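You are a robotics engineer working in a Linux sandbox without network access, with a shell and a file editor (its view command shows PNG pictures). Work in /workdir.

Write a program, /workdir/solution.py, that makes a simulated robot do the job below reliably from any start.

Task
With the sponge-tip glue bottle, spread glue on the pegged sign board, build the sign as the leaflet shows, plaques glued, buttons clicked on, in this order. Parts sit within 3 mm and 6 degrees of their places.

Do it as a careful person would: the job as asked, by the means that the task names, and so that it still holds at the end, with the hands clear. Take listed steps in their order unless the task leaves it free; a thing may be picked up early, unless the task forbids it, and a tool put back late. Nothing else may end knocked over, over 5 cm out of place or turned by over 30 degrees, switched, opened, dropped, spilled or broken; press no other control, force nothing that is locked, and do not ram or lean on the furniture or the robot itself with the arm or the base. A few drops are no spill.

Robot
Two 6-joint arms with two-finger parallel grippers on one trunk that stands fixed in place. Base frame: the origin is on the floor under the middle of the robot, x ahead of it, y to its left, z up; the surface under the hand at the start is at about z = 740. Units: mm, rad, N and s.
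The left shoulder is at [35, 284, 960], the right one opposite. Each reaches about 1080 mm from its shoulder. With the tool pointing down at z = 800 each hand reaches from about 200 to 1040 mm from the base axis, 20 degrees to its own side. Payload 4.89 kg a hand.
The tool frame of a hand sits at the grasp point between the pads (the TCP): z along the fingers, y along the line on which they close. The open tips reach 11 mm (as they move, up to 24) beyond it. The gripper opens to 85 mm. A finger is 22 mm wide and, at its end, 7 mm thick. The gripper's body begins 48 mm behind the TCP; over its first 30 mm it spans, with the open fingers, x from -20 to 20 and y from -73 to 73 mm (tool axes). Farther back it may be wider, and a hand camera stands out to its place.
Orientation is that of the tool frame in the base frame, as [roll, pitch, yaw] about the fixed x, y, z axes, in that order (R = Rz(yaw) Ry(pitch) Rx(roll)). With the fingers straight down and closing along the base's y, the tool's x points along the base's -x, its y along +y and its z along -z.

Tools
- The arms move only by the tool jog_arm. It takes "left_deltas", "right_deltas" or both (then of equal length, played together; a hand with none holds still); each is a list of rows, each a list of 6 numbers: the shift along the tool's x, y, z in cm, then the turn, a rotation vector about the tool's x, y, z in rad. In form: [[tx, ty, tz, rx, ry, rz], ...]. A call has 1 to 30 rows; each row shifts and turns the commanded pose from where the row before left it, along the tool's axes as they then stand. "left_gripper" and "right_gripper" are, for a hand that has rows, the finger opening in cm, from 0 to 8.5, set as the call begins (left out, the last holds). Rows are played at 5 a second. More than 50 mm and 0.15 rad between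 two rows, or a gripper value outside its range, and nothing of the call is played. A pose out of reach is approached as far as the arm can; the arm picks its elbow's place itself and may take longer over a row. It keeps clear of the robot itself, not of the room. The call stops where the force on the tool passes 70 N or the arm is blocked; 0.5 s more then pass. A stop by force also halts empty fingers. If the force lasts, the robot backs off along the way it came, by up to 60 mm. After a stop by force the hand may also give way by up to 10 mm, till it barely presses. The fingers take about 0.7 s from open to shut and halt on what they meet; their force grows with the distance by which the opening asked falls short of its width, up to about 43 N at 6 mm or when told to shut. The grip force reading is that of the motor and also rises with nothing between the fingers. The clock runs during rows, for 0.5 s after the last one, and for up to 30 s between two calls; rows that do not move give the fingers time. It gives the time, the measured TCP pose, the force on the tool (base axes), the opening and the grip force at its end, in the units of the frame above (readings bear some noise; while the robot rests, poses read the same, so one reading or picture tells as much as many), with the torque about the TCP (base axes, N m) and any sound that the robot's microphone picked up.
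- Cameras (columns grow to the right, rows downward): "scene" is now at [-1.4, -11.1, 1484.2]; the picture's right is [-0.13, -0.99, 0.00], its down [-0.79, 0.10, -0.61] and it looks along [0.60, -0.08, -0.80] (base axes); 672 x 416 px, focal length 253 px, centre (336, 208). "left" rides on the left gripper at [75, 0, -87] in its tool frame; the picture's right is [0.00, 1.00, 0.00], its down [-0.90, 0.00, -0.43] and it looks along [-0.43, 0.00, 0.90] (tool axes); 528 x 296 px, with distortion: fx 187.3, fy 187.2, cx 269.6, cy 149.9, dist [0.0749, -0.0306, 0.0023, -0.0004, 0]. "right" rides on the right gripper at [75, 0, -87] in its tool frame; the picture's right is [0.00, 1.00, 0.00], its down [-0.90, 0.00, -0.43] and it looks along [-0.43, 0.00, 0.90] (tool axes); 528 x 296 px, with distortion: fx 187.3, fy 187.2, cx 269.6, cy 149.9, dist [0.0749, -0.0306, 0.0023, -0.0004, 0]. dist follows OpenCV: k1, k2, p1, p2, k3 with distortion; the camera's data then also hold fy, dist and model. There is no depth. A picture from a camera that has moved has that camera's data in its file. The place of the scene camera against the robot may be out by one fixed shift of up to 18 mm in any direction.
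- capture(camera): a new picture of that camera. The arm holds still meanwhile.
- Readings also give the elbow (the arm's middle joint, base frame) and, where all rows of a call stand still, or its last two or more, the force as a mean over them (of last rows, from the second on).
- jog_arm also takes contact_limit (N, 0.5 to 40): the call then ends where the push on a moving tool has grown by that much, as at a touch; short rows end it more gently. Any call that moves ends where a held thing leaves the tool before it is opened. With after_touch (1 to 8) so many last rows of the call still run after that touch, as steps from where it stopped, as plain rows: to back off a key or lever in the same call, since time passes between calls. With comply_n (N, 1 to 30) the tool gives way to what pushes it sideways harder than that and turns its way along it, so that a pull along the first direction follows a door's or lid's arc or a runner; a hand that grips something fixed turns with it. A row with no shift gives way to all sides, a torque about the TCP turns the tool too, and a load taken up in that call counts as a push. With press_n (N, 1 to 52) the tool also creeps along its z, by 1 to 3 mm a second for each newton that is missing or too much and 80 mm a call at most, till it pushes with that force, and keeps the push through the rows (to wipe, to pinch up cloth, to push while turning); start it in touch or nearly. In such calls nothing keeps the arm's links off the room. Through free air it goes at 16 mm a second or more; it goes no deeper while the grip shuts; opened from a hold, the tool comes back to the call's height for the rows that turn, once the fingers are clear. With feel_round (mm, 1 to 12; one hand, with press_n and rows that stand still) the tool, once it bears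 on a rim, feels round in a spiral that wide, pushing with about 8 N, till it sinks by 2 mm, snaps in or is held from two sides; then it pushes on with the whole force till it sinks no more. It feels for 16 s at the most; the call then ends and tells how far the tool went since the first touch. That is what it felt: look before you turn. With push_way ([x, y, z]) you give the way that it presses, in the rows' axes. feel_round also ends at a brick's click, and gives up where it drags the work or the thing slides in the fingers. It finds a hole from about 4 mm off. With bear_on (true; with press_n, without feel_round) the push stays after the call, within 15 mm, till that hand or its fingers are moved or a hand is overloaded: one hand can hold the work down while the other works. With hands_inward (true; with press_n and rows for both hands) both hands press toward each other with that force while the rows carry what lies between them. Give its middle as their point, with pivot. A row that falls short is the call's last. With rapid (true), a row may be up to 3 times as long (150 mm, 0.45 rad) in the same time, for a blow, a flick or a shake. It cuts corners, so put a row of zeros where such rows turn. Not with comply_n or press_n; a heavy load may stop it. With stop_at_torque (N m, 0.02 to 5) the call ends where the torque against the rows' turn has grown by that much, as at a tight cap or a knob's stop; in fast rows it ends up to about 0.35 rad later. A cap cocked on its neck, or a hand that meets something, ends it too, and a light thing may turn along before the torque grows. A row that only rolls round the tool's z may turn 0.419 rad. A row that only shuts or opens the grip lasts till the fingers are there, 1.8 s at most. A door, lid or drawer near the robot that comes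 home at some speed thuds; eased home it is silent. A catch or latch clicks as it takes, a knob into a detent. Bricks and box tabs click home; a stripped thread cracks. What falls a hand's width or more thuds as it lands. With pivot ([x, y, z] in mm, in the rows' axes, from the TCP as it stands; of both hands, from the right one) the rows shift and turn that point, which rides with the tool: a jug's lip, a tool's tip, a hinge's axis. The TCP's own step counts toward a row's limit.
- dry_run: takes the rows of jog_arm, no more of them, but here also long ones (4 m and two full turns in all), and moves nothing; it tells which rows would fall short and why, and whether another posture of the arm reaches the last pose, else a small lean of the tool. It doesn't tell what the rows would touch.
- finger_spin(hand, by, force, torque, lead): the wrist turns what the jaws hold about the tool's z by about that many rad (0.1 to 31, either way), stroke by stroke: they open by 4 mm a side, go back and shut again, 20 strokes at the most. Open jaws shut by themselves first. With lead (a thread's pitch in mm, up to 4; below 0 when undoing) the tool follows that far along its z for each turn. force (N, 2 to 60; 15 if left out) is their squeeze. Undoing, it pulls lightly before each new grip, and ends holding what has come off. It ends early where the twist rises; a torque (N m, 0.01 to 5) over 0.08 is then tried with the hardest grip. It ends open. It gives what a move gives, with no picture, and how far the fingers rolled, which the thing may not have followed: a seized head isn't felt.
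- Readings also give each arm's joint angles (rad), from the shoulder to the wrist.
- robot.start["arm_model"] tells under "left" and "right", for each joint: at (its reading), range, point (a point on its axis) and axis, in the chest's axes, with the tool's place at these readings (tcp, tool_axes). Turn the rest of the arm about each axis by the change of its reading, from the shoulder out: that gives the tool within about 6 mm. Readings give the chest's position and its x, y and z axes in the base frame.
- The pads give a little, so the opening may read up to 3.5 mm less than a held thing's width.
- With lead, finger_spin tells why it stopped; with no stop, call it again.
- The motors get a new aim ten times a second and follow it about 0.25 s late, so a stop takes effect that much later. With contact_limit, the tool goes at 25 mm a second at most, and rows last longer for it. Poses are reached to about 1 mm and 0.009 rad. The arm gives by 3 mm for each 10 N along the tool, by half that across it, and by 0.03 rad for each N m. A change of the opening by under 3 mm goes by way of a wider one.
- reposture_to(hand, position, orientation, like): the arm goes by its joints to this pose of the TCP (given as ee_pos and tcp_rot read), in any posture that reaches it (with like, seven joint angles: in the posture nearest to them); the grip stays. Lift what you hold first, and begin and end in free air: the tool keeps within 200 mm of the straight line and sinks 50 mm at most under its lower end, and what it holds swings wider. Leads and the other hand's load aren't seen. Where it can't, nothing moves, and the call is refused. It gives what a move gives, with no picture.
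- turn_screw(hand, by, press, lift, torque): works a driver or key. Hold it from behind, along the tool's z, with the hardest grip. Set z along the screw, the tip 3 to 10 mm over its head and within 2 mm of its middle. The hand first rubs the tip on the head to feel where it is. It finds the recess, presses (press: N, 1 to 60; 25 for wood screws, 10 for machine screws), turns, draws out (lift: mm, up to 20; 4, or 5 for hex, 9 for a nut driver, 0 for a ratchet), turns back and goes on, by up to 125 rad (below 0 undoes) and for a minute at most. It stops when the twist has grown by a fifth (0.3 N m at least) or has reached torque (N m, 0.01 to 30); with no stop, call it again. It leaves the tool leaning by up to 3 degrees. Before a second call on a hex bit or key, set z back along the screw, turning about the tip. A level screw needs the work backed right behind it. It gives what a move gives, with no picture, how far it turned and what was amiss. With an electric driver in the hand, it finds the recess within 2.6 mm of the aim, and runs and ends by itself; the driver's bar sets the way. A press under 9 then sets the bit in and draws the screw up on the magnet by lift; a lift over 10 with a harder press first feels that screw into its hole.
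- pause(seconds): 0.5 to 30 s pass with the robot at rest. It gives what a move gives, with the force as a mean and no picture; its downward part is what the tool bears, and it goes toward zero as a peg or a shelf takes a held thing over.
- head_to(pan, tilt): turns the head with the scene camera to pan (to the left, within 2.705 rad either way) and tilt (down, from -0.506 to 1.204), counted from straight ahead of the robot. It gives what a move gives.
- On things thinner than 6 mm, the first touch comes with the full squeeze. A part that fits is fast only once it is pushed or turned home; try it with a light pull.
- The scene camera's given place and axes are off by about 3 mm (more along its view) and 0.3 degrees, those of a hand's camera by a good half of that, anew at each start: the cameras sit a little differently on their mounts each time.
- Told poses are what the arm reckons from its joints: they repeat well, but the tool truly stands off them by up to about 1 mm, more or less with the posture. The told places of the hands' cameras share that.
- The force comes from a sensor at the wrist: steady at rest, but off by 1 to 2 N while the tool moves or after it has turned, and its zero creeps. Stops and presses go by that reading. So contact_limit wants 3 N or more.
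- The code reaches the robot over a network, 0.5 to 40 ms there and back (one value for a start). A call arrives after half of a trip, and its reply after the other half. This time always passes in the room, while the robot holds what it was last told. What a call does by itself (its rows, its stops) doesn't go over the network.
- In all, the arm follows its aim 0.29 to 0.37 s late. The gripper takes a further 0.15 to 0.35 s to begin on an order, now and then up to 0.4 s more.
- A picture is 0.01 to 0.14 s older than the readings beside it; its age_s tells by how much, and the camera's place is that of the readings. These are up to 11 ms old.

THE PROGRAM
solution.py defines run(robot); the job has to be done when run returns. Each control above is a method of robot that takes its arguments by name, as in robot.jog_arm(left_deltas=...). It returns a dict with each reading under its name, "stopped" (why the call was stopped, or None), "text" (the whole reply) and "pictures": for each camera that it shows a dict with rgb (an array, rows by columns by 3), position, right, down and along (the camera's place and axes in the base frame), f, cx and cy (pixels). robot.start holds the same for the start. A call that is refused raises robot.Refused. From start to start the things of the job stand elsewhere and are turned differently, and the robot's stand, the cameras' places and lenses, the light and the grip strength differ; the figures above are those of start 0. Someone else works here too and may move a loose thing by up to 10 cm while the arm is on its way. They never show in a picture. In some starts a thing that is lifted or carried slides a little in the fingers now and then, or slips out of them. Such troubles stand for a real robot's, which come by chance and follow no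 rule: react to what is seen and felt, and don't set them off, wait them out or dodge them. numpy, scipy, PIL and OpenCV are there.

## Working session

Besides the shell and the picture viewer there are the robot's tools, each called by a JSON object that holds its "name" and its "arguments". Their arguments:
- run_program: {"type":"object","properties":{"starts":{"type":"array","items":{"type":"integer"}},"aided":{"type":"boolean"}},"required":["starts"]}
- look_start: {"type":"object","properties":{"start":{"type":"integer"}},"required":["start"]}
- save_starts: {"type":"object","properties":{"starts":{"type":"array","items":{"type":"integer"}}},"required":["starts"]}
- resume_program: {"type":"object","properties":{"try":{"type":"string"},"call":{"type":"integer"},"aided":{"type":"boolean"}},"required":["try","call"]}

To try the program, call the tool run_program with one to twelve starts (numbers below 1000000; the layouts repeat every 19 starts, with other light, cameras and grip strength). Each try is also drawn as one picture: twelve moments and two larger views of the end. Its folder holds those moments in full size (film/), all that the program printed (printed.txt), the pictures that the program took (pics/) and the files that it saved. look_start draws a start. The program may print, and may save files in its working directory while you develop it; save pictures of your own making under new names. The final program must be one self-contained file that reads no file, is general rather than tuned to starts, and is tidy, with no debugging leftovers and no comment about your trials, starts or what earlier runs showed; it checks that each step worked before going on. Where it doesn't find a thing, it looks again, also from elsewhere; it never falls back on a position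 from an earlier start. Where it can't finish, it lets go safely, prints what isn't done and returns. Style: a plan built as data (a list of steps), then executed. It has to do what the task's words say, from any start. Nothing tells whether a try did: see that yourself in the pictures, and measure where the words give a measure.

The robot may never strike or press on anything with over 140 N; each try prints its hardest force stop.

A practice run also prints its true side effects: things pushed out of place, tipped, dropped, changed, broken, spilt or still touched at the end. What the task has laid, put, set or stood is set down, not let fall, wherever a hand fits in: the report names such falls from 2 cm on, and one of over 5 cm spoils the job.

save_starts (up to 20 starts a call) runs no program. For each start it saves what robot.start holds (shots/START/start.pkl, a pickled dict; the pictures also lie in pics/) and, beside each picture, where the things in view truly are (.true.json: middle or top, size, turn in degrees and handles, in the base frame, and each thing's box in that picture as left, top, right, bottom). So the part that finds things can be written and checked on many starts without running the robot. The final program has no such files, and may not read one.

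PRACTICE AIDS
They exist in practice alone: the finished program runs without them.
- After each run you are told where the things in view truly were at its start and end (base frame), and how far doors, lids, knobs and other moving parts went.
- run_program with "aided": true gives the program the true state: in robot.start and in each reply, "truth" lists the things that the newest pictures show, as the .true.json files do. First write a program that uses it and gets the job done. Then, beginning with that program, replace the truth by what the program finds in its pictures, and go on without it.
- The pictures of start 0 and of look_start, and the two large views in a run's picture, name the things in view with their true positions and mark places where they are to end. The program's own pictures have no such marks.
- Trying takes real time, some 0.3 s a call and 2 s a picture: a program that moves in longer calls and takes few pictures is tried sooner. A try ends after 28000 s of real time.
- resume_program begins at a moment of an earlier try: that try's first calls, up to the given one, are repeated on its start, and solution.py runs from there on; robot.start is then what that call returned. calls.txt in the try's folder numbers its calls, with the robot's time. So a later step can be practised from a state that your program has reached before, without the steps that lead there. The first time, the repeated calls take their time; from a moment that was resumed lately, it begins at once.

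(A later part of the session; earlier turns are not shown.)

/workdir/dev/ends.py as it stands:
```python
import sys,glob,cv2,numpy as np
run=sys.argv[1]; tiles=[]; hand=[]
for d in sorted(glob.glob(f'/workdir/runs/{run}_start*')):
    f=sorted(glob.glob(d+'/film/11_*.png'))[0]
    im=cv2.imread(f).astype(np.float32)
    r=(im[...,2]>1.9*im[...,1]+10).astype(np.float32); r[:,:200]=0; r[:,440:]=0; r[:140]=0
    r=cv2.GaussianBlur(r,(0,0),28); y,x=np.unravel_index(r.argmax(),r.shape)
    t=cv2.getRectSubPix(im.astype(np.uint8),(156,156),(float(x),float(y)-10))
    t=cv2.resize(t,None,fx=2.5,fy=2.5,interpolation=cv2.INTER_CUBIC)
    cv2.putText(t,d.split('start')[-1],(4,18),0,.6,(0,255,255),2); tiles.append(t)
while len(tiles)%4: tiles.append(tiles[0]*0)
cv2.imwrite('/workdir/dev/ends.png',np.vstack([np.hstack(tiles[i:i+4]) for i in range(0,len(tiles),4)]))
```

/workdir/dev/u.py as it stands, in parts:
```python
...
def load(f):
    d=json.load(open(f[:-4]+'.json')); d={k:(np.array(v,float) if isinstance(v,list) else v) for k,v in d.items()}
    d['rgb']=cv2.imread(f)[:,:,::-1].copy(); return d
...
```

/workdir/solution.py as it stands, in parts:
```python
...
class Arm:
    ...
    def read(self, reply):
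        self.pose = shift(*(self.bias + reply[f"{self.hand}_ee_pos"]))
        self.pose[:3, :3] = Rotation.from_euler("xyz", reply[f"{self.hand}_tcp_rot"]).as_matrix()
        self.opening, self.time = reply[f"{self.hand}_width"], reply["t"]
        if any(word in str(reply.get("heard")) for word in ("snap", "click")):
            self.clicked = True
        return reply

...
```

{"name": "run_program", "arguments": {"starts": [312,313,314,315,316,317,318,319,320,321,322,323]}}

```text
start 312: the program ran to its end; ended at 1063 s after 709 calls; force stops 0; side effects: none; picture: runs/032_start312/film.png
truly, at the start (base frame, mm): sponge-tip glue bottle middle [659.0, -254.0, 795.0], turned 101.0 degrees; pegged sign board middle [469.0, -32.0, 761.0], turned -87.0 degrees; gingham plaque middle [510.0, 396.0, 748.0], turned 19.0 degrees; drilled red h letter middle [319.0, 155.0, 749.0], turned 54.0 degrees; drilled red o letter middle [441.0, 178.0, 752.0], turned 24.0 degrees; gingham plaque middle [675.0, 323.0, 744.0], turned -92.0 degrees; drilled green h letter middle [469.0, 102.0, 752.0], turned 131.0 degrees; drilled green o letter middle [467.0, 272.0, 752.0], turned -90.0 degrees; gingham plaque middle [365.0, 361.0, 750.0], turned -45.0 degrees; drilled red h letter middle [587.0, 273.0, 752.0], turned -70.0 degrees; drilled red o letter middle [658.0, 195.0, 749.0], turned -161.0 degrees; long frame rail middle [496.0, -355.0, 756.0], turned -90.0 degrees; short frame rail middle [470.0, -274.0, 756.0], turned 39.0 degrees; gold snowflake middle [386.0, -157.0, 750.0], turned 49.0 degrees; long frame rail middle [496.0, -405.0, 756.0], turned -90.0 degrees; short frame rail middle [416.0, -494.0, 750.0], turned 169.0 degrees
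truly, at the end (base frame, mm): sponge-tip glue bottle middle [628.0, -252.0, 795.0], turned 100.0 degrees; pegged sign board middle [468.0, -31.0, 761.0], turned -87.0 degrees; gingham plaque middle [468.0, -32.0, 758.0], turned -88.0 degrees; drilled red h letter middle [373.0, -9.0, 769.0], turned -87.0 degrees; drilled red o letter middle [563.0, -54.0, 769.0], turned -87.0 degrees; gingham plaque middle [374.0, -36.0, 759.0], turned 92.0 degrees; drilled green h letter middle [467.0, -4.0, 768.0], turned 92.0 degrees; drilled green o letter middle [469.0, -58.0, 768.0], turned -87.0 degrees; gingham plaque middle [562.0, -26.0, 759.0], turned -88.0 degrees; drilled red h letter middle [561.0, 0.0, 768.0], turned -87.0 degrees; drilled red o letter middle [375.0, -62.0, 769.0], turned 93.0 degrees; long frame rail middle [471.0, -103.0, 764.0], turned -87.0 degrees; short frame rail middle [321.0, -37.0, 764.0], turned 93.0 degrees; gold snowflake middle [421.0, -33.0, 759.0], turned -27.0 degrees; long frame rail middle [465.0, 41.0, 764.0], turned -87.0 degrees; short frame rail middle [614.0, -24.0, 764.0], turned -88.0 degrees
The sign is built.

start 313: the program ran to its end; ended at 992 s after 657 calls; force stops 0; side effects: none; picture: runs/032_start313/film.png
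truly, at the start (base frame, mm): sponge-tip glue bottle middle [266.0, -185.0, 789.0], turned -146.0 degrees; pegged sign board middle [441.0, 10.0, 761.0], turned -90.0 degrees; gingham plaque middle [624.0, 359.0, 748.0], turned 169.0 degrees; drilled red h letter middle [459.0, 146.0, 752.0], turned 129.0 degrees; drilled red o letter middle [306.0, 181.0, 752.0], turned 161.0 degrees; gingham plaque middle [443.0, 439.0, 749.0], turned 103.0 degrees; drilled green h letter middle [570.0, 442.0, 749.0], turned -172.0 degrees; drilled green o letter middle [654.0, 266.0, 746.0], turned -151.0 degrees; gingham plaque middle [323.0, 448.0, 748.0], turned -28.0 degrees; drilled red h letter middle [466.0, 255.0, 752.0], turned -34.0 degrees; drilled red o letter middle [259.0, 332.0, 746.0], turned -13.0 degrees; long frame rail middle [446.0, -305.0, 756.0], turned -90.0 degrees; short frame rail middle [364.0, -255.0, 756.0], turned 0.0 degrees; gold snowflake middle [302.0, -103.0, 749.0], turned -45.0 degrees; long frame rail middle [591.0, -453.0, 750.0], turned -60.0 degrees; short frame rail middle [516.0, -187.0, 756.0], turned 151.0 degrees
truly, at the end (base frame, mm): sponge-tip glue bottle middle [311.0, -187.0, 795.0], turned -146.0 degrees; pegged sign board middle [440.0, 10.0, 761.0], turned -90.0 degrees; gingham plaque middle [534.0, 10.0, 758.0], turned 90.0 degrees; drilled red h letter middle [347.0, 38.0, 769.0], turned 90.0 degrees; drilled red o letter middle [534.0, -17.0, 768.0], turned 90.0 degrees; gingham plaque middle [441.0, 10.0, 758.0], turned -90.0 degrees; drilled green h letter middle [441.0, 38.0, 768.0], turned 89.0 degrees; drilled green o letter middle [440.0, -17.0, 768.0], turned 90.0 degrees; gingham plaque middle [347.0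, 10.0, 759.0], turned -90.0 degrees; drilled red h letter middle [535.0, 37.0, 768.0], turned -90.0 degrees; drilled red o letter middle [346.0, -16.0, 769.0], turned -90.0 degrees; long frame rail middle [441.0, 83.0, 764.0], turned -90.0 degrees; short frame rail middle [588.0, 10.0, 764.0], turned 90.0 degrees; gold snowflake middle [487.0, 10.0, 759.0], turned -150.0 degrees; long frame rail middle [441.0, -62.0, 764.0], turned -90.0 degrees; short frame rail middle [294.0, 11.0, 764.0], turned -90.0 degrees
The sign is built.

start 314: the program ran to its end; ended at 959 s after 631 calls; force stops 0; side effects: none; picture: runs/032_start314/film.png
truly, at the start (base frame, mm): sponge-tip glue bottle middle [418.0, -156.0, 789.0], turned 161.0 degrees; pegged sign board middle [591.0, -40.0, 761.0], turned -90.0 degrees; gingham plaque middle [748.0, 366.0, 748.0], turned -93.0 degrees; drilled red h letter middle [590.0, 263.0, 752.0], turned -165.0 degrees; drilled red o letter middle [686.0, 190.0, 752.0], turned -94.0 degrees; gingham plaque middle [809.0, 233.0, 744.0], turned 173.0 degrees; drilled green h letter middle [518.0, 94.0, 752.0], turned 126.0 degrees; drilled green o letter middle [451.0, 185.0, 752.0], turned 25.0 degrees; gingham plaque middle [501.0, 394.0, 748.0], turned -93.0 degrees; drilled red h letter middle [650.0, 381.0, 750.0], turned 63.0 degrees; drilled red o letter middle [770.0, 123.0, 746.0], turned -86.0 degrees; long frame rail middle [596.0, -355.0, 756.0], turned -90.0 degrees; short frame rail middle [514.0, -305.0, 756.0], turned 0.0 degrees; gold snowflake middle [731.0, -155.0, 750.0], turned 45.0 degrees; long frame rail middle [596.0, -405.0, 756.0], turned -90.0 degrees; short frame rail middle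 [624.0, -534.0, 750.0], turned 23.0 degrees
truly, at the end (base frame, mm): sponge-tip glue bottle middle [575.0, -195.0, 795.0], turned 131.0 degrees; pegged sign board middle [590.0, -40.0, 761.0], turned -90.0 degrees; gingham plaque middle [590.0, -40.0, 759.0], turned 90.0 degrees; drilled red h letter middle [684.0, -13.0, 768.0], turned 89.0 degrees; drilled red o letter middle [684.0, -67.0, 769.0], turned -90.0 degrees; gingham plaque middle [684.0, -40.0, 759.0], turned 89.0 degrees; drilled green h letter middle [591.0, -13.0, 769.0], turned 90.0 degrees; drilled green o letter middle [590.0, -67.0, 768.0], turned -90.0 degrees; gingham plaque middle [496.0, -39.0, 758.0], turned 89.0 degrees; drilled red h letter middle [497.0, -12.0, 768.0], turned -91.0 degrees; drilled red o letter middle [496.0, -66.0, 768.0], turned -91.0 degrees; long frame rail middle [590.0, -112.0, 764.0], turned -90.0 degrees; short frame rail middle [737.0, -40.0, 764.0], turned 90.0 degrees; gold snowflake middle [543.0, -40.0, 759.0], turned -31.0 degrees; long frame rail middle [591.0, 32.0, 764.0], turned -90.0 degrees; short frame rail middle [443.0, -39.0, 764.0], turned 89.0 degrees
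The sign is built.

start 315: the program ran to its end; ended at 941 s after 621 calls; force stops 0; side effects: none; picture: runs/032_start315/film.png
truly, at the start (base frame, mm): sponge-tip glue bottle middle [453.0, -171.0, 795.0], turned -178.0 degrees; pegged sign board middle [634.0, -52.0, 761.0], turned -92.0 degrees; gingham plaque middle [728.0, 320.0, 750.0], turned -106.0 degrees; drilled red h letter middle [662.0, 189.0, 752.0], turned 165.0 degrees; drilled red o letter middle [420.0, 252.0, 749.0], turned 109.0 degrees; gingham plaque middle [585.0, 302.0, 750.0], turned -90.0 degrees; drilled green h letter middle [591.0, 189.0, 752.0], turned -86.0 degrees; drilled green o letter middle [465.0, 130.0, 752.0], turned 166.0 degrees; gingham plaque middle [492.0, 297.0, 750.0], turned -86.0 degrees; drilled red h letter middle [753.0, 173.0, 750.0], turned -95.0 degrees; drilled red o letter middle [680.0, 95.0, 752.0], turned 29.0 degrees; long frame rail middle [596.0, -355.0, 756.0], turned -90.0 degrees; short frame rail middle [488.0, -523.0, 750.0], turned 70.0 degrees; gold snowflake middle [521.0, -292.0, 751.0], turned 75.0 degrees; long frame rail middle [596.0, -405.0, 756.0], turned -90.0 degrees; short frame rail middle [678.0, -305.0, 756.0], turned 0.0 degrees
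truly, at the end (base frame, mm): sponge-tip glue bottle middle [577.0, -195.0, 795.0], turned 153.0 degrees; pegged sign board middle [634.0, -53.0, 761.0], turned -92.0 degrees; gingham plaque middle [540.0, -50.0, 759.0], turned 88.0 degrees; drilled red h letter middle [729.0, -30.0, 768.0], turned 88.0 degrees; drilled red o letter middle [539.0, -77.0, 769.0], turned 88.0 degrees; gingham plaque middle [728.0, -56.0, 758.0], turned 88.0 degrees; drilled green h letter middle [635.0, -26.0, 768.0], turned -92.0 degrees; drilled green o letter middle [633.0, -80.0, 768.0], turned 88.0 degrees; gingham plaque middle [634.0, -53.0, 758.0], turned -92.0 degrees; drilled red h letter middle [541.0, -23.0, 769.0], turned -92.0 degrees; drilled red o letter middle [727.0, -83.0, 768.0], turned 88.0 degrees; long frame rail middle [632.0, -125.0, 764.0], turned -92.0 degrees; short frame rail middle [781.0, -58.0, 764.0], turned -92.0 degrees; gold snowflake middle [681.0, -55.0, 759.0], turned 88.0 degrees; long frame rail middle [637.0, 19.0, 764.0], turned -92.0 degrees; short frame rail middle [487.0, -48.0, 764.0], turned 88.0 degrees
The sign is built.

start 316: the program ran to its end; ended at 1029 s after 686 calls; force stops 0; side effects: none; picture: runs/032_start316/film.png
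truly, at the start (base frame, mm): sponge-tip glue bottle middle [675.0, -208.0, 789.0], turned -64.0 degrees; pegged sign board middle [496.0, -50.0, 761.0], turned -88.0 degrees; gingham plaque middle [673.0, 310.0, 747.0], turned 116.0 degrees; drilled red h letter middle [311.0, 334.0, 746.0], turned 2.0 degrees; drilled red o letter middle [564.0, 349.0, 752.0], turned 172.0 degrees; gingham plaque middle [491.0, 303.0, 750.0], turned -93.0 degrees; drilled green h letter middle [481.0, 176.0, 752.0], turned 1.0 degrees; drilled green o letter middle [342.0, 175.0, 751.0], turned 94.0 degrees; gingham plaque middle [403.0, 387.0, 749.0], turned -86.0 degrees; drilled red h letter middle [579.0, 81.0, 752.0], turned -9.0 degrees; drilled red o letter middle [491.0, 115.0, 752.0], turned -84.0 degrees; long frame rail middle [496.0, -355.0, 756.0], turned -90.0 degrees; short frame rail middle [481.0, -512.0, 750.0], turned -143.0 degrees; gold snowflake middle [502.0, -231.0, 751.0], turned 102.0 degrees; long frame rail middle [496.0, -405.0, 756.0], turned -90.0 degrees; short frame rail middle [649.0, -296.0, 756.0], turned 157.0 degrees
truly, at the end (base frame, mm): sponge-tip glue bottle middle [476.0, -196.0, 795.0], turned -64.0 degrees; pegged sign board middle [495.0, -51.0, 761.0], turned -88.0 degrees; gingham plaque middle [495.0, -51.0, 758.0], turned 92.0 degrees; drilled red h letter middle [400.0, -27.0, 768.0], turned -88.0 degrees; drilled red o letter middle [402.0, -81.0, 768.0], turned 91.0 degrees; gingham plaque middle [589.0, -48.0, 758.0], turned 92.0 degrees; drilled green h letter middle [494.0, -23.0, 769.0], turned -88.0 degrees; drilled green o letter middle [496.0, -78.0, 768.0], turned 91.0 degrees; gingham plaque middle [401.0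, -54.0, 758.0], turned -88.0 degrees; drilled red h letter middle [588.0, -21.0, 769.0], turned -88.0 degrees; drilled red o letter middle [589.0, -75.0, 768.0], turned -88.0 degrees; long frame rail middle [498.0, -122.0, 764.0], turned -88.0 degrees; short frame rail middle [641.0, -46.0, 764.0], turned -88.0 degrees; gold snowflake middle [448.0, -53.0, 759.0], turned -28.0 degrees; long frame rail middle [493.0, 21.0, 764.0], turned -88.0 degrees; short frame rail middle [348.0, -55.0, 764.0], turned -88.0 degrees
The sign is built.

start 317: the program ran to its end; ended at 1073 s after 672 calls; force stops 0; side effects: none; picture: runs/032_start317/film.png
truly, at the start (base frame, mm): sponge-tip glue bottle middle [459.0, -208.0, 795.0], turned 104.0 degrees; pegged sign board middle [425.0, 8.0, 761.0], turned -87.0 degrees; gingham plaque middle [548.0, 406.0, 750.0], turned -102.0 degrees; drilled red h letter middle [281.0, 207.0, 750.0], turned 160.0 degrees; drilled red o letter middle [567.0, 296.0, 752.0], turned -84.0 degrees; gingham plaque middle [452.0, 380.0, 750.0], turned -101.0 degrees; drilled green h letter middle [264.0, 386.0, 746.0], turned -165.0 degrees; drilled green o letter middle [376.0, 233.0, 752.0], turned -4.0 degrees; gingham plaque middle [353.0, 345.0, 750.0], turned -90.0 degrees; drilled red h letter middle [606.0, 183.0, 750.0], turned -102.0 degrees; drilled red o letter middle [499.0, 161.0, 752.0], turned 21.0 degrees; long frame rail middle [446.0, -305.0, 756.0], turned -90.0 degrees; short frame rail middle [318.0, -235.0, 756.0], turned -176.0 degrees; gold snowflake middle [525.0, -370.0, 751.0], turned -126.0 degrees; long frame rail middle [472.0, -487.0, 750.0], turned 87.0 degrees; short frame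 rail middle [591.0, -263.0, 756.0], turned 169.0 degrees
truly, at the end (base frame, mm): sponge-tip glue bottle middle [458.0, -207.0, 795.0], turned 104.0 degrees; pegged sign board middle [424.0, 8.0, 761.0], turned -87.0 degrees; gingham plaque middle [424.0, 8.0, 758.0], turned 93.0 degrees; drilled red h letter middle [329.0, 29.0, 768.0], turned -87.0 degrees; drilled red o letter middle [332.0, -24.0, 768.0], turned -87.0 degrees; gingham plaque middle [518.0, 13.0, 758.0], turned 93.0 degrees; drilled green h letter middle [423.0, 35.0, 768.0], turned -87.0 degrees; drilled green o letter middle [426.0, -19.0, 768.0], turned -87.0 degrees; gingham plaque middle [331.0, 3.0, 758.0], turned -87.0 degrees; drilled red h letter middle [517.0, 41.0, 768.0], turned 94.0 degrees; drilled red o letter middle [520.0, -13.0, 768.0], turned -87.0 degrees; long frame rail middle [420.0, 80.0, 764.0], turned -87.0 degrees; short frame rail middle [277.0, 0.0, 764.0], turned -87.0 degrees; gold snowflake middle [471.0, 11.0, 759.0], turned -86.0 degrees; long frame rail middle [429.0, -64.0, 764.0], turned 93.0 degrees; short frame rail middle [571.0, 16.0, 764.0], turned -87.0 degrees
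The sign is built.

start 318: the program ran to its end; ended at 993 s after 642 calls; force stops 0; side effects: none; picture: runs/032_start318/film.png
truly, at the start (base frame, mm): sponge-tip glue bottle middle [266.0, -193.0, 789.0], turned 80.0 degrees; pegged sign board middle [441.0, 24.0, 761.0], turned -86.0 degrees; gingham plaque middle [719.0, 298.0, 744.0], turned -132.0 degrees; drilled red h letter middle [317.0, 236.0, 752.0], turned -15.0 degrees; drilled red o letter middle [510.0, 170.0, 752.0], turned 5.0 degrees; gingham plaque middle [474.0, 422.0, 750.0], turned 159.0 degrees; drilled green h letter middle [612.0, 203.0, 750.0], turned 115.0 degrees; drilled green o letter middle [386.0, 239.0, 752.0], turned -85.0 degrees; gingham plaque middle [314.0, 376.0, 750.0], turned 142.0 degrees; drilled red h letter middle [529.0, 327.0, 752.0], turned 169.0 degrees; drilled red o letter middle [447.0, 172.0, 752.0], turned -84.0 degrees; long frame rail middle [446.0, -305.0, 756.0], turned -90.0 degrees; short frame rail middle [364.0, -255.0, 756.0], turned 0.0 degrees; gold snowflake middle [520.0, -206.0, 751.0], turned 147.0 degrees; long frame rail middle [421.0, -473.0, 750.0], turned -118.0 degrees; short frame rail middle [518.0, -274.0, 756.0], turned 180.0 degrees
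truly, at the end (base frame, mm): sponge-tip glue bottle middle [311.0, -193.0, 795.0], turned 80.0 degrees; pegged sign board middle [441.0, 25.0, 761.0], turned -86.0 degrees; gingham plaque middle [441.0, 24.0, 759.0], turned 94.0 degrees; drilled red h letter middle [346.0, 46.0, 768.0], turned -86.0 degrees; drilled red o letter middle [537.0, 4.0, 769.0], turned -86.0 degrees; gingham plaque middle [535.0, 30.0, 759.0], turned 94.0 degrees; drilled green h letter middle [440.0, 52.0, 769.0], turned 93.0 degrees; drilled green o letter middle [443.0, -2.0, 769.0], turned -87.0 degrees; gingham plaque middle [347.0, 19.0, 758.0], turned 94.0 degrees; drilled red h letter middle [533.0, 58.0, 769.0], turned 94.0 degrees; drilled red o letter middle [349.0, -8.0, 768.0], turned -86.0 degrees; long frame rail middle [437.0, 97.0, 764.0], turned -86.0 degrees; short frame rail middle [588.0, 34.0, 764.0], turned 94.0 degrees; gold snowflake middle [488.0, 28.0, 759.0], turned 153.0 degrees; long frame rail middle [446.0, -47.0, 764.0], turned -86.0 degrees; short frame rail middle [295.0, 16.0, 764.0], turned -86.0 degrees
The sign is built.

start 319: the program ran to its end; ended at 961 s after 655 calls; force stops 0; side effects: none; picture: runs/032_start319/film.png
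truly, at the start (base frame, mm): sponge-tip glue bottle middle [571.0, -242.0, 795.0], turned 53.0 degrees; pegged sign board middle [441.0, 10.0, 761.0], turned -90.0 degrees; gingham plaque middle [556.0, 370.0, 750.0], turned 118.0 degrees; drilled red h letter middle [271.0, 202.0, 749.0], turned -124.0 degrees; drilled red o letter middle [297.0, 134.0, 751.0], turned 178.0 degrees; gingham plaque middle [441.0, 353.0, 750.0], turned -93.0 degrees; drilled green h letter middle [266.0, 286.0, 746.0], turned 105.0 degrees; drilled green o letter middle [446.0, 239.0, 752.0], turned 104.0 degrees; gingham plaque middle [291.0, 394.0, 750.0], turned -117.0 degrees; drilled red h letter middle [529.0, 241.0, 752.0], turned 105.0 degrees; drilled red o letter middle [543.0, 141.0, 752.0], turned 69.0 degrees; long frame rail middle [533.0, -291.0, 756.0], turned 91.0 degrees; short frame rail middle [247.0, -218.0, 750.0], turned -88.0 degrees; gold snowflake middle [596.0, -125.0, 751.0], turned 154.0 degrees; long frame rail middle [446.0, -355.0, 756.0], turned -90.0 degrees; short frame rail middle [377.0, -467.0, 750.0], turned 160.0 degrees
truly, at the end (base frame, mm): sponge-tip glue bottle middle [570.0, -242.0, 795.0], turned 52.0 degrees; pegged sign board middle [441.0, 11.0, 761.0], turned -90.0 degrees; gingham plaque middle [441.0, 10.0, 758.0], turned 90.0 degrees; drilled red h letter middle [347.0, 38.0, 768.0], turned -90.0 degrees; drilled red o letter middle [347.0, -16.0, 769.0], turned -90.0 degrees; gingham plaque middle [535.0, 10.0, 758.0], turned 90.0 degrees; drilled green h letter middle [441.0, 38.0, 768.0], turned 90.0 degrees; drilled green o letter middle [441.0, -17.0, 768.0], turned 90.0 degrees; gingham plaque middle [347.0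, 11.0, 758.0], turned -91.0 degrees; drilled red h letter middle [535.0, 37.0, 768.0], turned 90.0 degrees; drilled red o letter middle [535.0, -17.0, 768.0], turned -90.0 degrees; long frame rail middle [441.0, 83.0, 764.0], turned 90.0 degrees; short frame rail middle [294.0, 11.0, 764.0], turned -91.0 degrees; gold snowflake middle [394.0, 11.0, 759.0], turned 150.0 degrees; long frame rail middle [441.0, -61.0, 764.0], turned -90.0 degrees; short frame rail middle [588.0, 11.0, 764.0], turned -90.0 degrees
The sign is built.

start 320: the program ran to its end; ended at 965 s after 638 calls; force stops 0; side effects: none; picture: runs/032_start320/film.png
truly, at the start (base frame, mm): sponge-tip glue bottle middle [600.0, -395.0, 789.0], turned -76.0 degrees; pegged sign board middle [691.0, 60.0, 761.0], turned -90.0 degrees; gingham plaque middle [848.0, 482.0, 748.0], turned -28.0 degrees; drilled red h letter middle [812.0, 212.0, 752.0], turned 174.0 degrees; drilled red o letter middle [620.0, 280.0, 752.0], turned -1.0 degrees; gingham plaque middle [691.0, 403.0, 750.0], turned -93.0 degrees; drilled green h letter middle [764.0, 301.0, 752.0], turned -82.0 degrees; drilled green o letter middle [560.0, 219.0, 752.0], turned 180.0 degrees; gingham plaque middle [597.0, 403.0, 750.0], turned -89.0 degrees; drilled red h letter middle [523.0, 298.0, 749.0], turned -114.0 degrees; drilled red o letter middle [924.0, 363.0, 746.0], turned -131.0 degrees; long frame rail middle [696.0, -255.0, 756.0], turned -90.0 degrees; short frame rail middle [566.0, -130.0, 756.0], turned 158.0 degrees; gold snowflake middle [696.0, 209.0, 751.0], turned -76.0 degrees; long frame rail middle [696.0, -305.0, 756.0], turned -90.0 degrees; short frame rail middle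 [783.0, -162.0, 756.0], turned 136.0 degrees
truly, at the end (base frame, mm): sponge-tip glue bottle middle [598.0, -395.0, 789.0], turned -76.0 degrees; pegged sign board middle [691.0, 59.0, 761.0], turned -90.0 degrees; gingham plaque middle [597.0, 59.0, 758.0], turned -90.0 degrees; drilled red h letter middle [784.0, 87.0, 768.0], turned 90.0 degrees; drilled red o letter middle [785.0, 33.0, 768.0], turned -90.0 degrees; gingham plaque middle [691.0, 59.0, 758.0], turned 90.0 degrees; drilled green h letter middle [691.0, 86.0, 768.0], turned -90.0 degrees; drilled green o letter middle [691.0, 32.0, 768.0], turned 90.0 degrees; gingham plaque middle [785.0, 60.0, 758.0], turned 90.0 degrees; drilled red h letter middle [597.0, 86.0, 768.0], turned 90.0 degrees; drilled red o letter middle [597.0, 31.0, 768.0], turned 90.0 degrees; long frame rail middle [691.0, -13.0, 764.0], turned -90.0 degrees; short frame rail middle [838.0, 60.0, 764.0], turned 91.0 degrees; gold snowflake middle [738.0, 59.0, 759.0], turned -90.0 degrees; long frame rail middle [691.0, 131.0, 764.0], turned -90.0 degrees; short frame rail middle [544.0, 58.0, 764.0], turned -89.0 degrees
The sign is built.

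start 321: the program ran to its end; ended at 1047 s after 744 calls; force stops 0; side effects: none; picture: runs/032_start321/film.png
truly, at the start (base frame, mm): sponge-tip glue bottle middle [288.0, -182.0, 795.0], turned 140.0 degrees; pegged sign board middle [385.0, -45.0, 761.0], turned -90.0 degrees; gingham plaque middle [526.0, 361.0, 750.0], turned -58.0 degrees; drilled red h letter middle [322.0, 375.0, 751.0], turned 179.0 degrees; drilled red o letter middle [512.0, 197.0, 752.0], turned -172.0 degrees; gingham plaque middle [345.0, 287.0, 750.0], turned 1.0 degrees; drilled green h letter middle [313.0, 111.0, 752.0], turned 118.0 degrees; drilled green o letter middle [260.0, 199.0, 752.0], turned -103.0 degrees; gingham plaque middle [232.0, 351.0, 748.0], turned 75.0 degrees; drilled red h letter middle [491.0, 83.0, 752.0], turned -99.0 degrees; drilled red o letter middle [407.0, 90.0, 752.0], turned 124.0 degrees; long frame rail middle [396.0, -355.0, 756.0], turned -90.0 degrees; short frame rail middle [314.0, -305.0, 756.0], turned 0.0 degrees; gold snowflake middle [531.0, -154.0, 749.0], turned 5.0 degrees; long frame rail middle [421.0, -406.0, 756.0], turned 98.0 degrees; short frame rail middle [539.0, -323.0, 756.0], turned 1.0 degrees
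truly, at the end (base frame, mm): sponge-tip glue bottle middle [377.0, -195.0, 795.0], turned 111.0 degrees; pegged sign board middle [384.0, -45.0, 761.0], turned -90.0 degrees; gingham plaque middle [384.0, -45.0, 759.0], turned -90.0 degrees; drilled red h letter middle [290.0, -18.0, 768.0], turned -90.0 degrees; drilled red o letter middle [291.0, -72.0, 768.0], turned 90.0 degrees; gingham plaque middle [479.0, -45.0, 758.0], turned 90.0 degrees; drilled green h letter middle [384.0, -18.0, 768.0], turned 89.0 degrees; drilled green o letter middle [384.0, -72.0, 769.0], turned -90.0 degrees; gingham plaque middle [290.0, -45.0, 758.0], turned 90.0 degrees; drilled red h letter middle [478.0, -18.0, 768.0], turned -90.0 degrees; drilled red o letter middle [478.0, -72.0, 768.0], turned 90.0 degrees; long frame rail middle [385.0, -117.0, 764.0], turned -90.0 degrees; short frame rail middle [531.0, -45.0, 764.0], turned 90.0 degrees; gold snowflake middle [431.0, -45.0, 759.0], turned -90.0 degrees; long frame rail middle [385.0, 27.0, 764.0], turned -90.0 degrees; short frame rail middle [238.0, -45.0, 764.0], turned 90.0 degrees
The sign is built.

start 322: the program ran to its end; ended at 1046 s after 691 calls; force stops 0; side effects: none; picture: runs/032_start322/film.png
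truly, at the start (base frame, mm): sponge-tip glue bottle middle [340.0, -235.0, 795.0], turned -144.0 degrees; pegged sign board middle [491.0, -40.0, 761.0], turned -90.0 degrees; gingham plaque middle [596.0, 364.0, 750.0], turned 127.0 degrees; drilled red h letter middle [313.0, 239.0, 746.0], turned -4.0 degrees; drilled red o letter middle [608.0, 196.0, 752.0], turned 60.0 degrees; gingham plaque middle [491.0, 303.0, 750.0], turned -93.0 degrees; drilled green h letter middle [706.0, 266.0, 746.0], turned 128.0 degrees; drilled green o letter middle [495.0, 183.0, 752.0], turned -112.0 degrees; gingham plaque middle [397.0, 303.0, 750.0], turned -89.0 degrees; drilled red h letter middle [617.0, 106.0, 752.0], turned 169.0 degrees; drilled red o letter middle [477.0, 84.0, 752.0], turned 7.0 degrees; long frame rail middle [496.0, -355.0, 756.0], turned -90.0 degrees; short frame rail middle [493.0, -278.0, 756.0], turned 9.0 degrees; gold snowflake middle [325.0, -310.0, 749.0], turned -128.0 degrees; long frame rail middle [595.0, -507.0, 750.0], turned 83.0 degrees; short frame rail middle [642.0, -296.0, 756.0], turned -13.0 degrees
truly, at the end (base frame, mm): sponge-tip glue bottle middle [369.0, -205.0, 795.0], turned -144.0 degrees; pegged sign board middle [490.0, -42.0, 761.0], turned -90.0 degrees; gingham plaque middle [396.0, -42.0, 758.0], turned 90.0 degrees; drilled red h letter middle [396.0, -14.0, 769.0], turned -90.0 degrees; drilled red o letter middle [584.0, -69.0, 768.0], turned -90.0 degrees; gingham plaque middle [490.0, -42.0, 759.0], turned 90.0 degrees; drilled green h letter middle [490.0, -15.0, 769.0], turned 90.0 degrees; drilled green o letter middle [490.0, -69.0, 769.0], turned 90.0 degrees; gingham plaque middle [584.0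, -43.0, 758.0], turned -90.0 degrees; drilled red h letter middle [584.0, -15.0, 768.0], turned 90.0 degrees; drilled red o letter middle [396.0, -68.0, 768.0], turned -90.0 degrees; long frame rail middle [491.0, 31.0, 764.0], turned -90.0 degrees; short frame rail middle [637.0, -42.0, 764.0], turned 90.0 degrees; gold snowflake middle [443.0, -42.0, 759.0], turned 29.0 degrees; long frame rail middle [490.0, -114.0, 764.0], turned 90.0 degrees; short frame rail middle [343.0, -41.0, 764.0], turned 90.0 degrees
The sign is built.

start 323: the program ran to its end; ended at 936 s after 627 calls; force stops 0; side effects: none; picture: runs/032_start323/film.png
truly, at the start (base frame, mm): sponge-tip glue bottle middle [547.0, -107.0, 770.0], turned 0.0 degrees; pegged sign board middle [591.0, -40.0, 761.0], turned -90.0 degrees; gingham plaque middle [703.0, 331.0, 750.0], turned -97.0 degrees; drilled red h letter middle [421.0, 332.0, 749.0], turned 46.0 degrees; drilled red o letter middle [682.0, 207.0, 752.0], turned -1.0 degrees; gingham plaque middle [594.0, 313.0, 750.0], turned -92.0 degrees; drilled green h letter middle [574.0, 197.0, 752.0], turned 59.0 degrees; drilled green o letter middle [733.0, 131.0, 752.0], turned 88.0 degrees; gingham plaque middle [500.0, 312.0, 750.0], turned -88.0 degrees; drilled red h letter middle [415.0, 234.0, 746.0], turned -103.0 degrees; drilled red o letter middle [464.0, 109.0, 752.0], turned -34.0 degrees; long frame rail middle [596.0, -355.0, 756.0], turned -90.0 degrees; short frame rail middle [514.0, -305.0, 756.0], turned 0.0 degrees; gold snowflake middle [406.0, -282.0, 745.0], turned -86.0 degrees; long frame rail middle [596.0, -405.0, 756.0], turned -90.0 degrees; short frame rail middle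 [633.0, -494.0, 750.0], turned -137.0 degrees
truly, at the end (base frame, mm): sponge-tip glue bottle middle [575.0, -195.0, 795.0], turned -171.0 degrees; pegged sign board middle [591.0, -39.0, 761.0], turned -89.0 degrees; gingham plaque middle [497.0, -40.0, 758.0], turned 91.0 degrees; drilled red h letter middle [685.0, -10.0, 769.0], turned -89.0 degrees; drilled red o letter middle [497.0, -67.0, 768.0], turned -89.0 degrees; gingham plaque middle [591.0, -39.0, 758.0], turned -89.0 degrees; drilled green h letter middle [590.0, -12.0, 768.0], turned -90.0 degrees; drilled green o letter middle [592.0, -66.0, 768.0], turned 91.0 degrees; gingham plaque middle [685.0, -37.0, 759.0], turned 91.0 degrees; drilled red h letter middle [496.0, -13.0, 768.0], turned -89.0 degrees; drilled red o letter middle [685.0, -64.0, 769.0], turned -89.0 degrees; long frame rail middle [592.0, -111.0, 764.0], turned -89.0 degrees; short frame rail middle [738.0, -37.0, 764.0], turned 91.0 degrees; gold snowflake middle [638.0, -38.0, 759.0], turned -89.0 degrees; long frame rail middle [590.0, 33.0, 764.0], turned -89.0 degrees; short frame rail middle [444.0, -41.0, 764.0], turned -89.0 degrees
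The sign is built.
```

```bash
cd /workdir && md5sum solution.py runs/032_start312/solution.py && sed -i 's/(130,130),(float(x),float(y))/(156,156),(float(x),float(y)-10)/; s/fx=3,fy=3/fx=2.5,fy=2.5/' dev/ends.py && ./py dev/ends.py 032; cat > dev/surv.py <<'E'
import glob,json,sys
for d in sorted(glob.glob(f'/workdir/runs/{sys.argv[1]}_start*')):
    s=''
    for f in sorted(glob.glob(d+'/pics/*.json')):
        if 'true' in f or 'scene' in f: continue
        s+='S' if 995<json.load(open(f))['position'][2]<1012 else '.'
    print(d[-3:],'pauses',open(d+'/calls.txt').read().count('pause'),len(s),s)
E
./py dev/surv.py 032
```

```text
a22e6479be601d037ed7112a82031c4d  solution.py
a22e6479be601d037ed7112a82031c4d  runs/032_start312/solution.py
312 pauses 1 170 ...........SSSSSSS.....SSSSSSSSS...............SSSSSSSSSSSSSSSSSS........................................................................................SS...SS..........
313 pauses 0 148 ...........SSSSSSS.....SSSSSSSSS..............SS.......................SS...........................................................................
314 pauses 0 143 ...........SSSSSSS.....SSSSSSSSS..............SS..................................................S............................................
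315 pauses 0 147 ...........SSSSSSS.....SSSSSSSSS...................................................................................................................
316 pauses 0 164 ...........SSSSSSS.....SSSSSSSSS..............SS........SSSSSSSSSSSSSSSSSS..........................................................................................
317 pauses 0 158 ...........SSSSSSS.....SSSSSSSSS..............SS...................................................................................SS........SS...SS..........
318 pauses 0 143 ...........SSSSSSS.....SSSSSSSSS..............SS......S........................................................................................
319 pauses 0 143 ...........SSSSSSS.....SSSSSSSSS..............SS...............................................................................................
320 pauses 0 143 ...........SSSSSSS.....SSSSSSS.................................................................................................................
321 pauses 0 167 ...........SSSSSSS.....SSSSSSSSS..............SS.............SS...SS...................................................................................SS..SS...SS.....
322 pauses 0 153 ...........SSSSSSS.....SSSSSSSSS..............SS...SS.............................................................................................SS.....
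323 pauses 0 143 ...........SSSSSSS.....SSSSSSS.................................................................................................................
```

View /workdir/dev/ends.png

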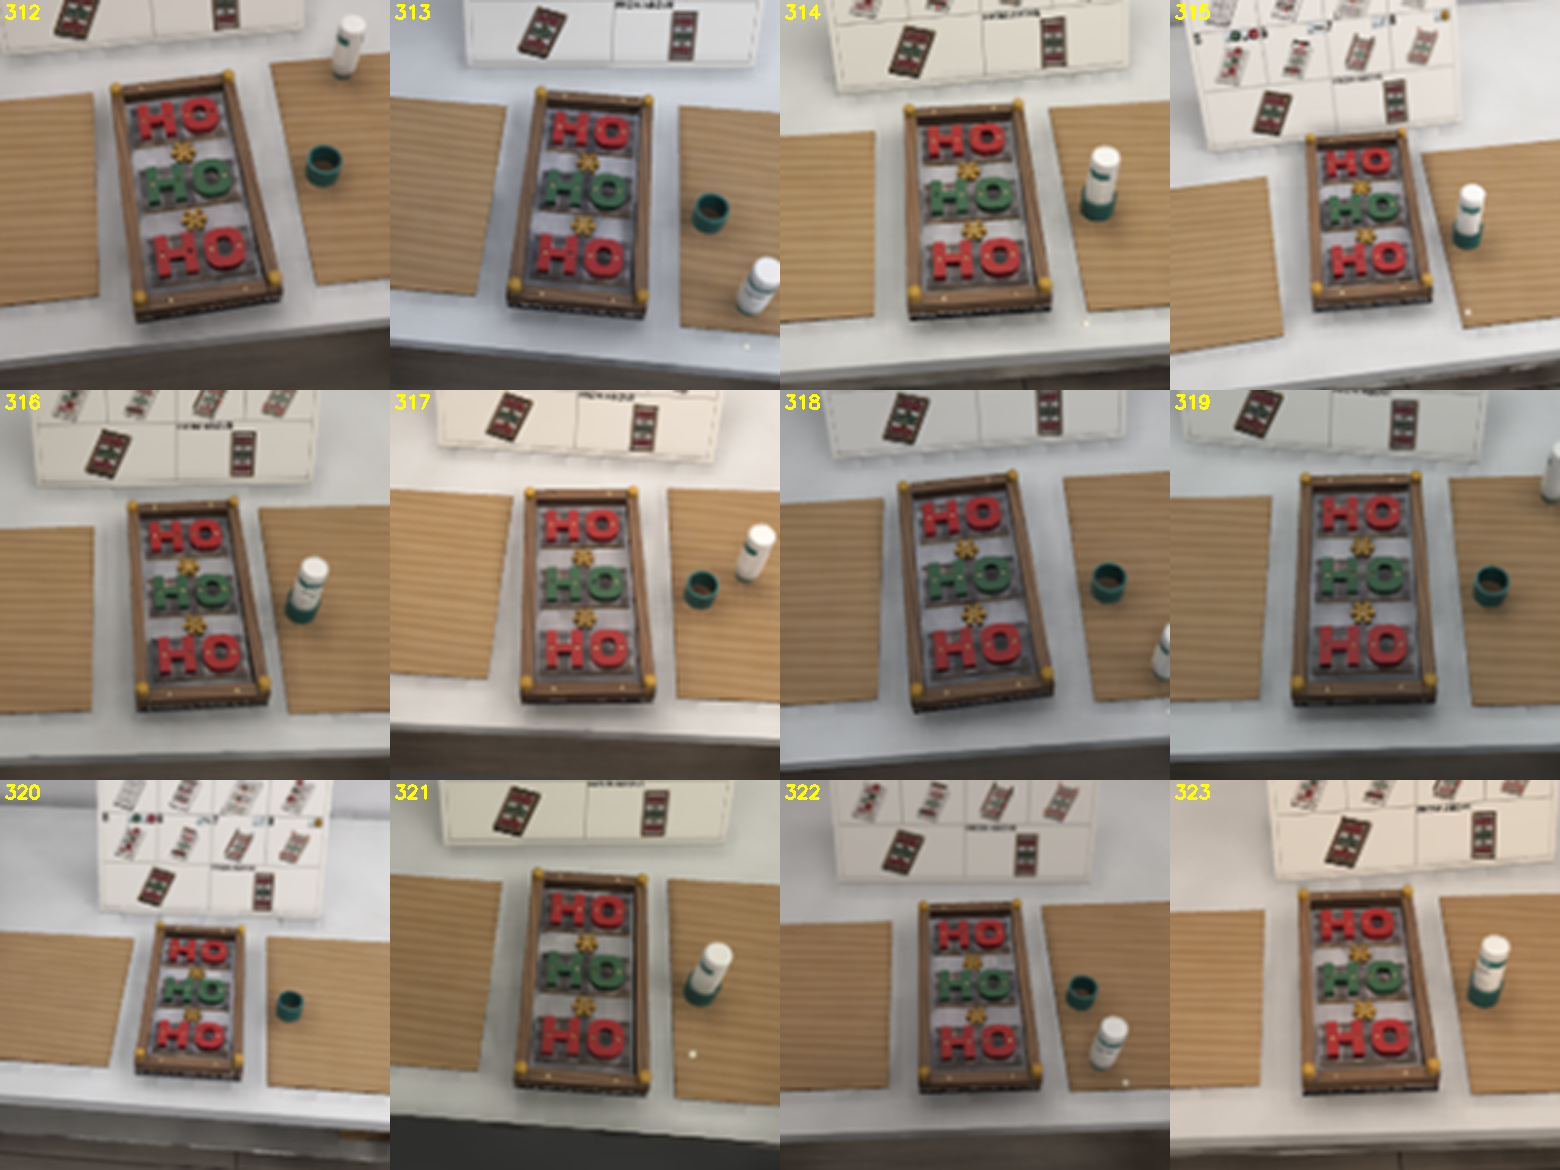

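```bash
cd /workdir && cat > /tmp/m6.py <<'E'
import glob,cv2,numpy as np,json
def rows(spec,out):
    T=[]
    for st,idx in spec:
        F=[f for f in sorted(glob.glob(f'/workdir/runs/032_start{st}/pics/*.json')) if 'true' not in f and 'scene' not in f]
        for k in idx:
            im=cv2.resize(np.ascontiguousarray(cv2.imread(F[k][:-5]+'.png')[::-1,::-1]),None,fx=.75,fy=.75,interpolation=cv2.INTER_AREA); cv2.putText(im,f'{st} '+F[k].split('/')[-1][:5],(4,16),0,.5,(0,255,255),2); T.append(im)
    cv2.imwrite(out,np.vstack([np.hstack(T[i:i+4]) for i in range(0,len(T),4)]))
rows([(312,(43,44,45,46,47,48,49,50)),(316,(51,52,53,54,55,56,74,75)),(322,(45,46,47,48,49,50,51,52))],'/workdir/dev/sa.png')
rows([(313,(69,70,71,75)),(321,(59,60,61,65)),(321,(66,68,70,71)),(317,(129,130,131,135)),(317,(139,140,141,145)),(317,(146,148,150,151))],'/workdir/dev/sb.png')
E
./py /tmp/m6.py; grep -B9 -A8 pause runs/032_start312/calls.txt | tr '\n' ';'
```

```text
113 174.7 s jog_arm;114 179.3 s jog_arm;115 180.6 s jog_arm;116 180.6 s capture;117 183.8 s jog_arm;118 183.8 s capture;119 185.7 s jog_arm;120 186.8 s jog_arm;121 188.0 s jog_arm;122 189.6 s pause;123 190.7 s jog_arm;124 190.7 s capture;125 192.6 s jog_arm;126 193.9 s jog_arm;127 195.1 s jog_arm;128 197.0 s jog_arm;129 197.0 s capture;130 198.5 s jog_arm;
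```

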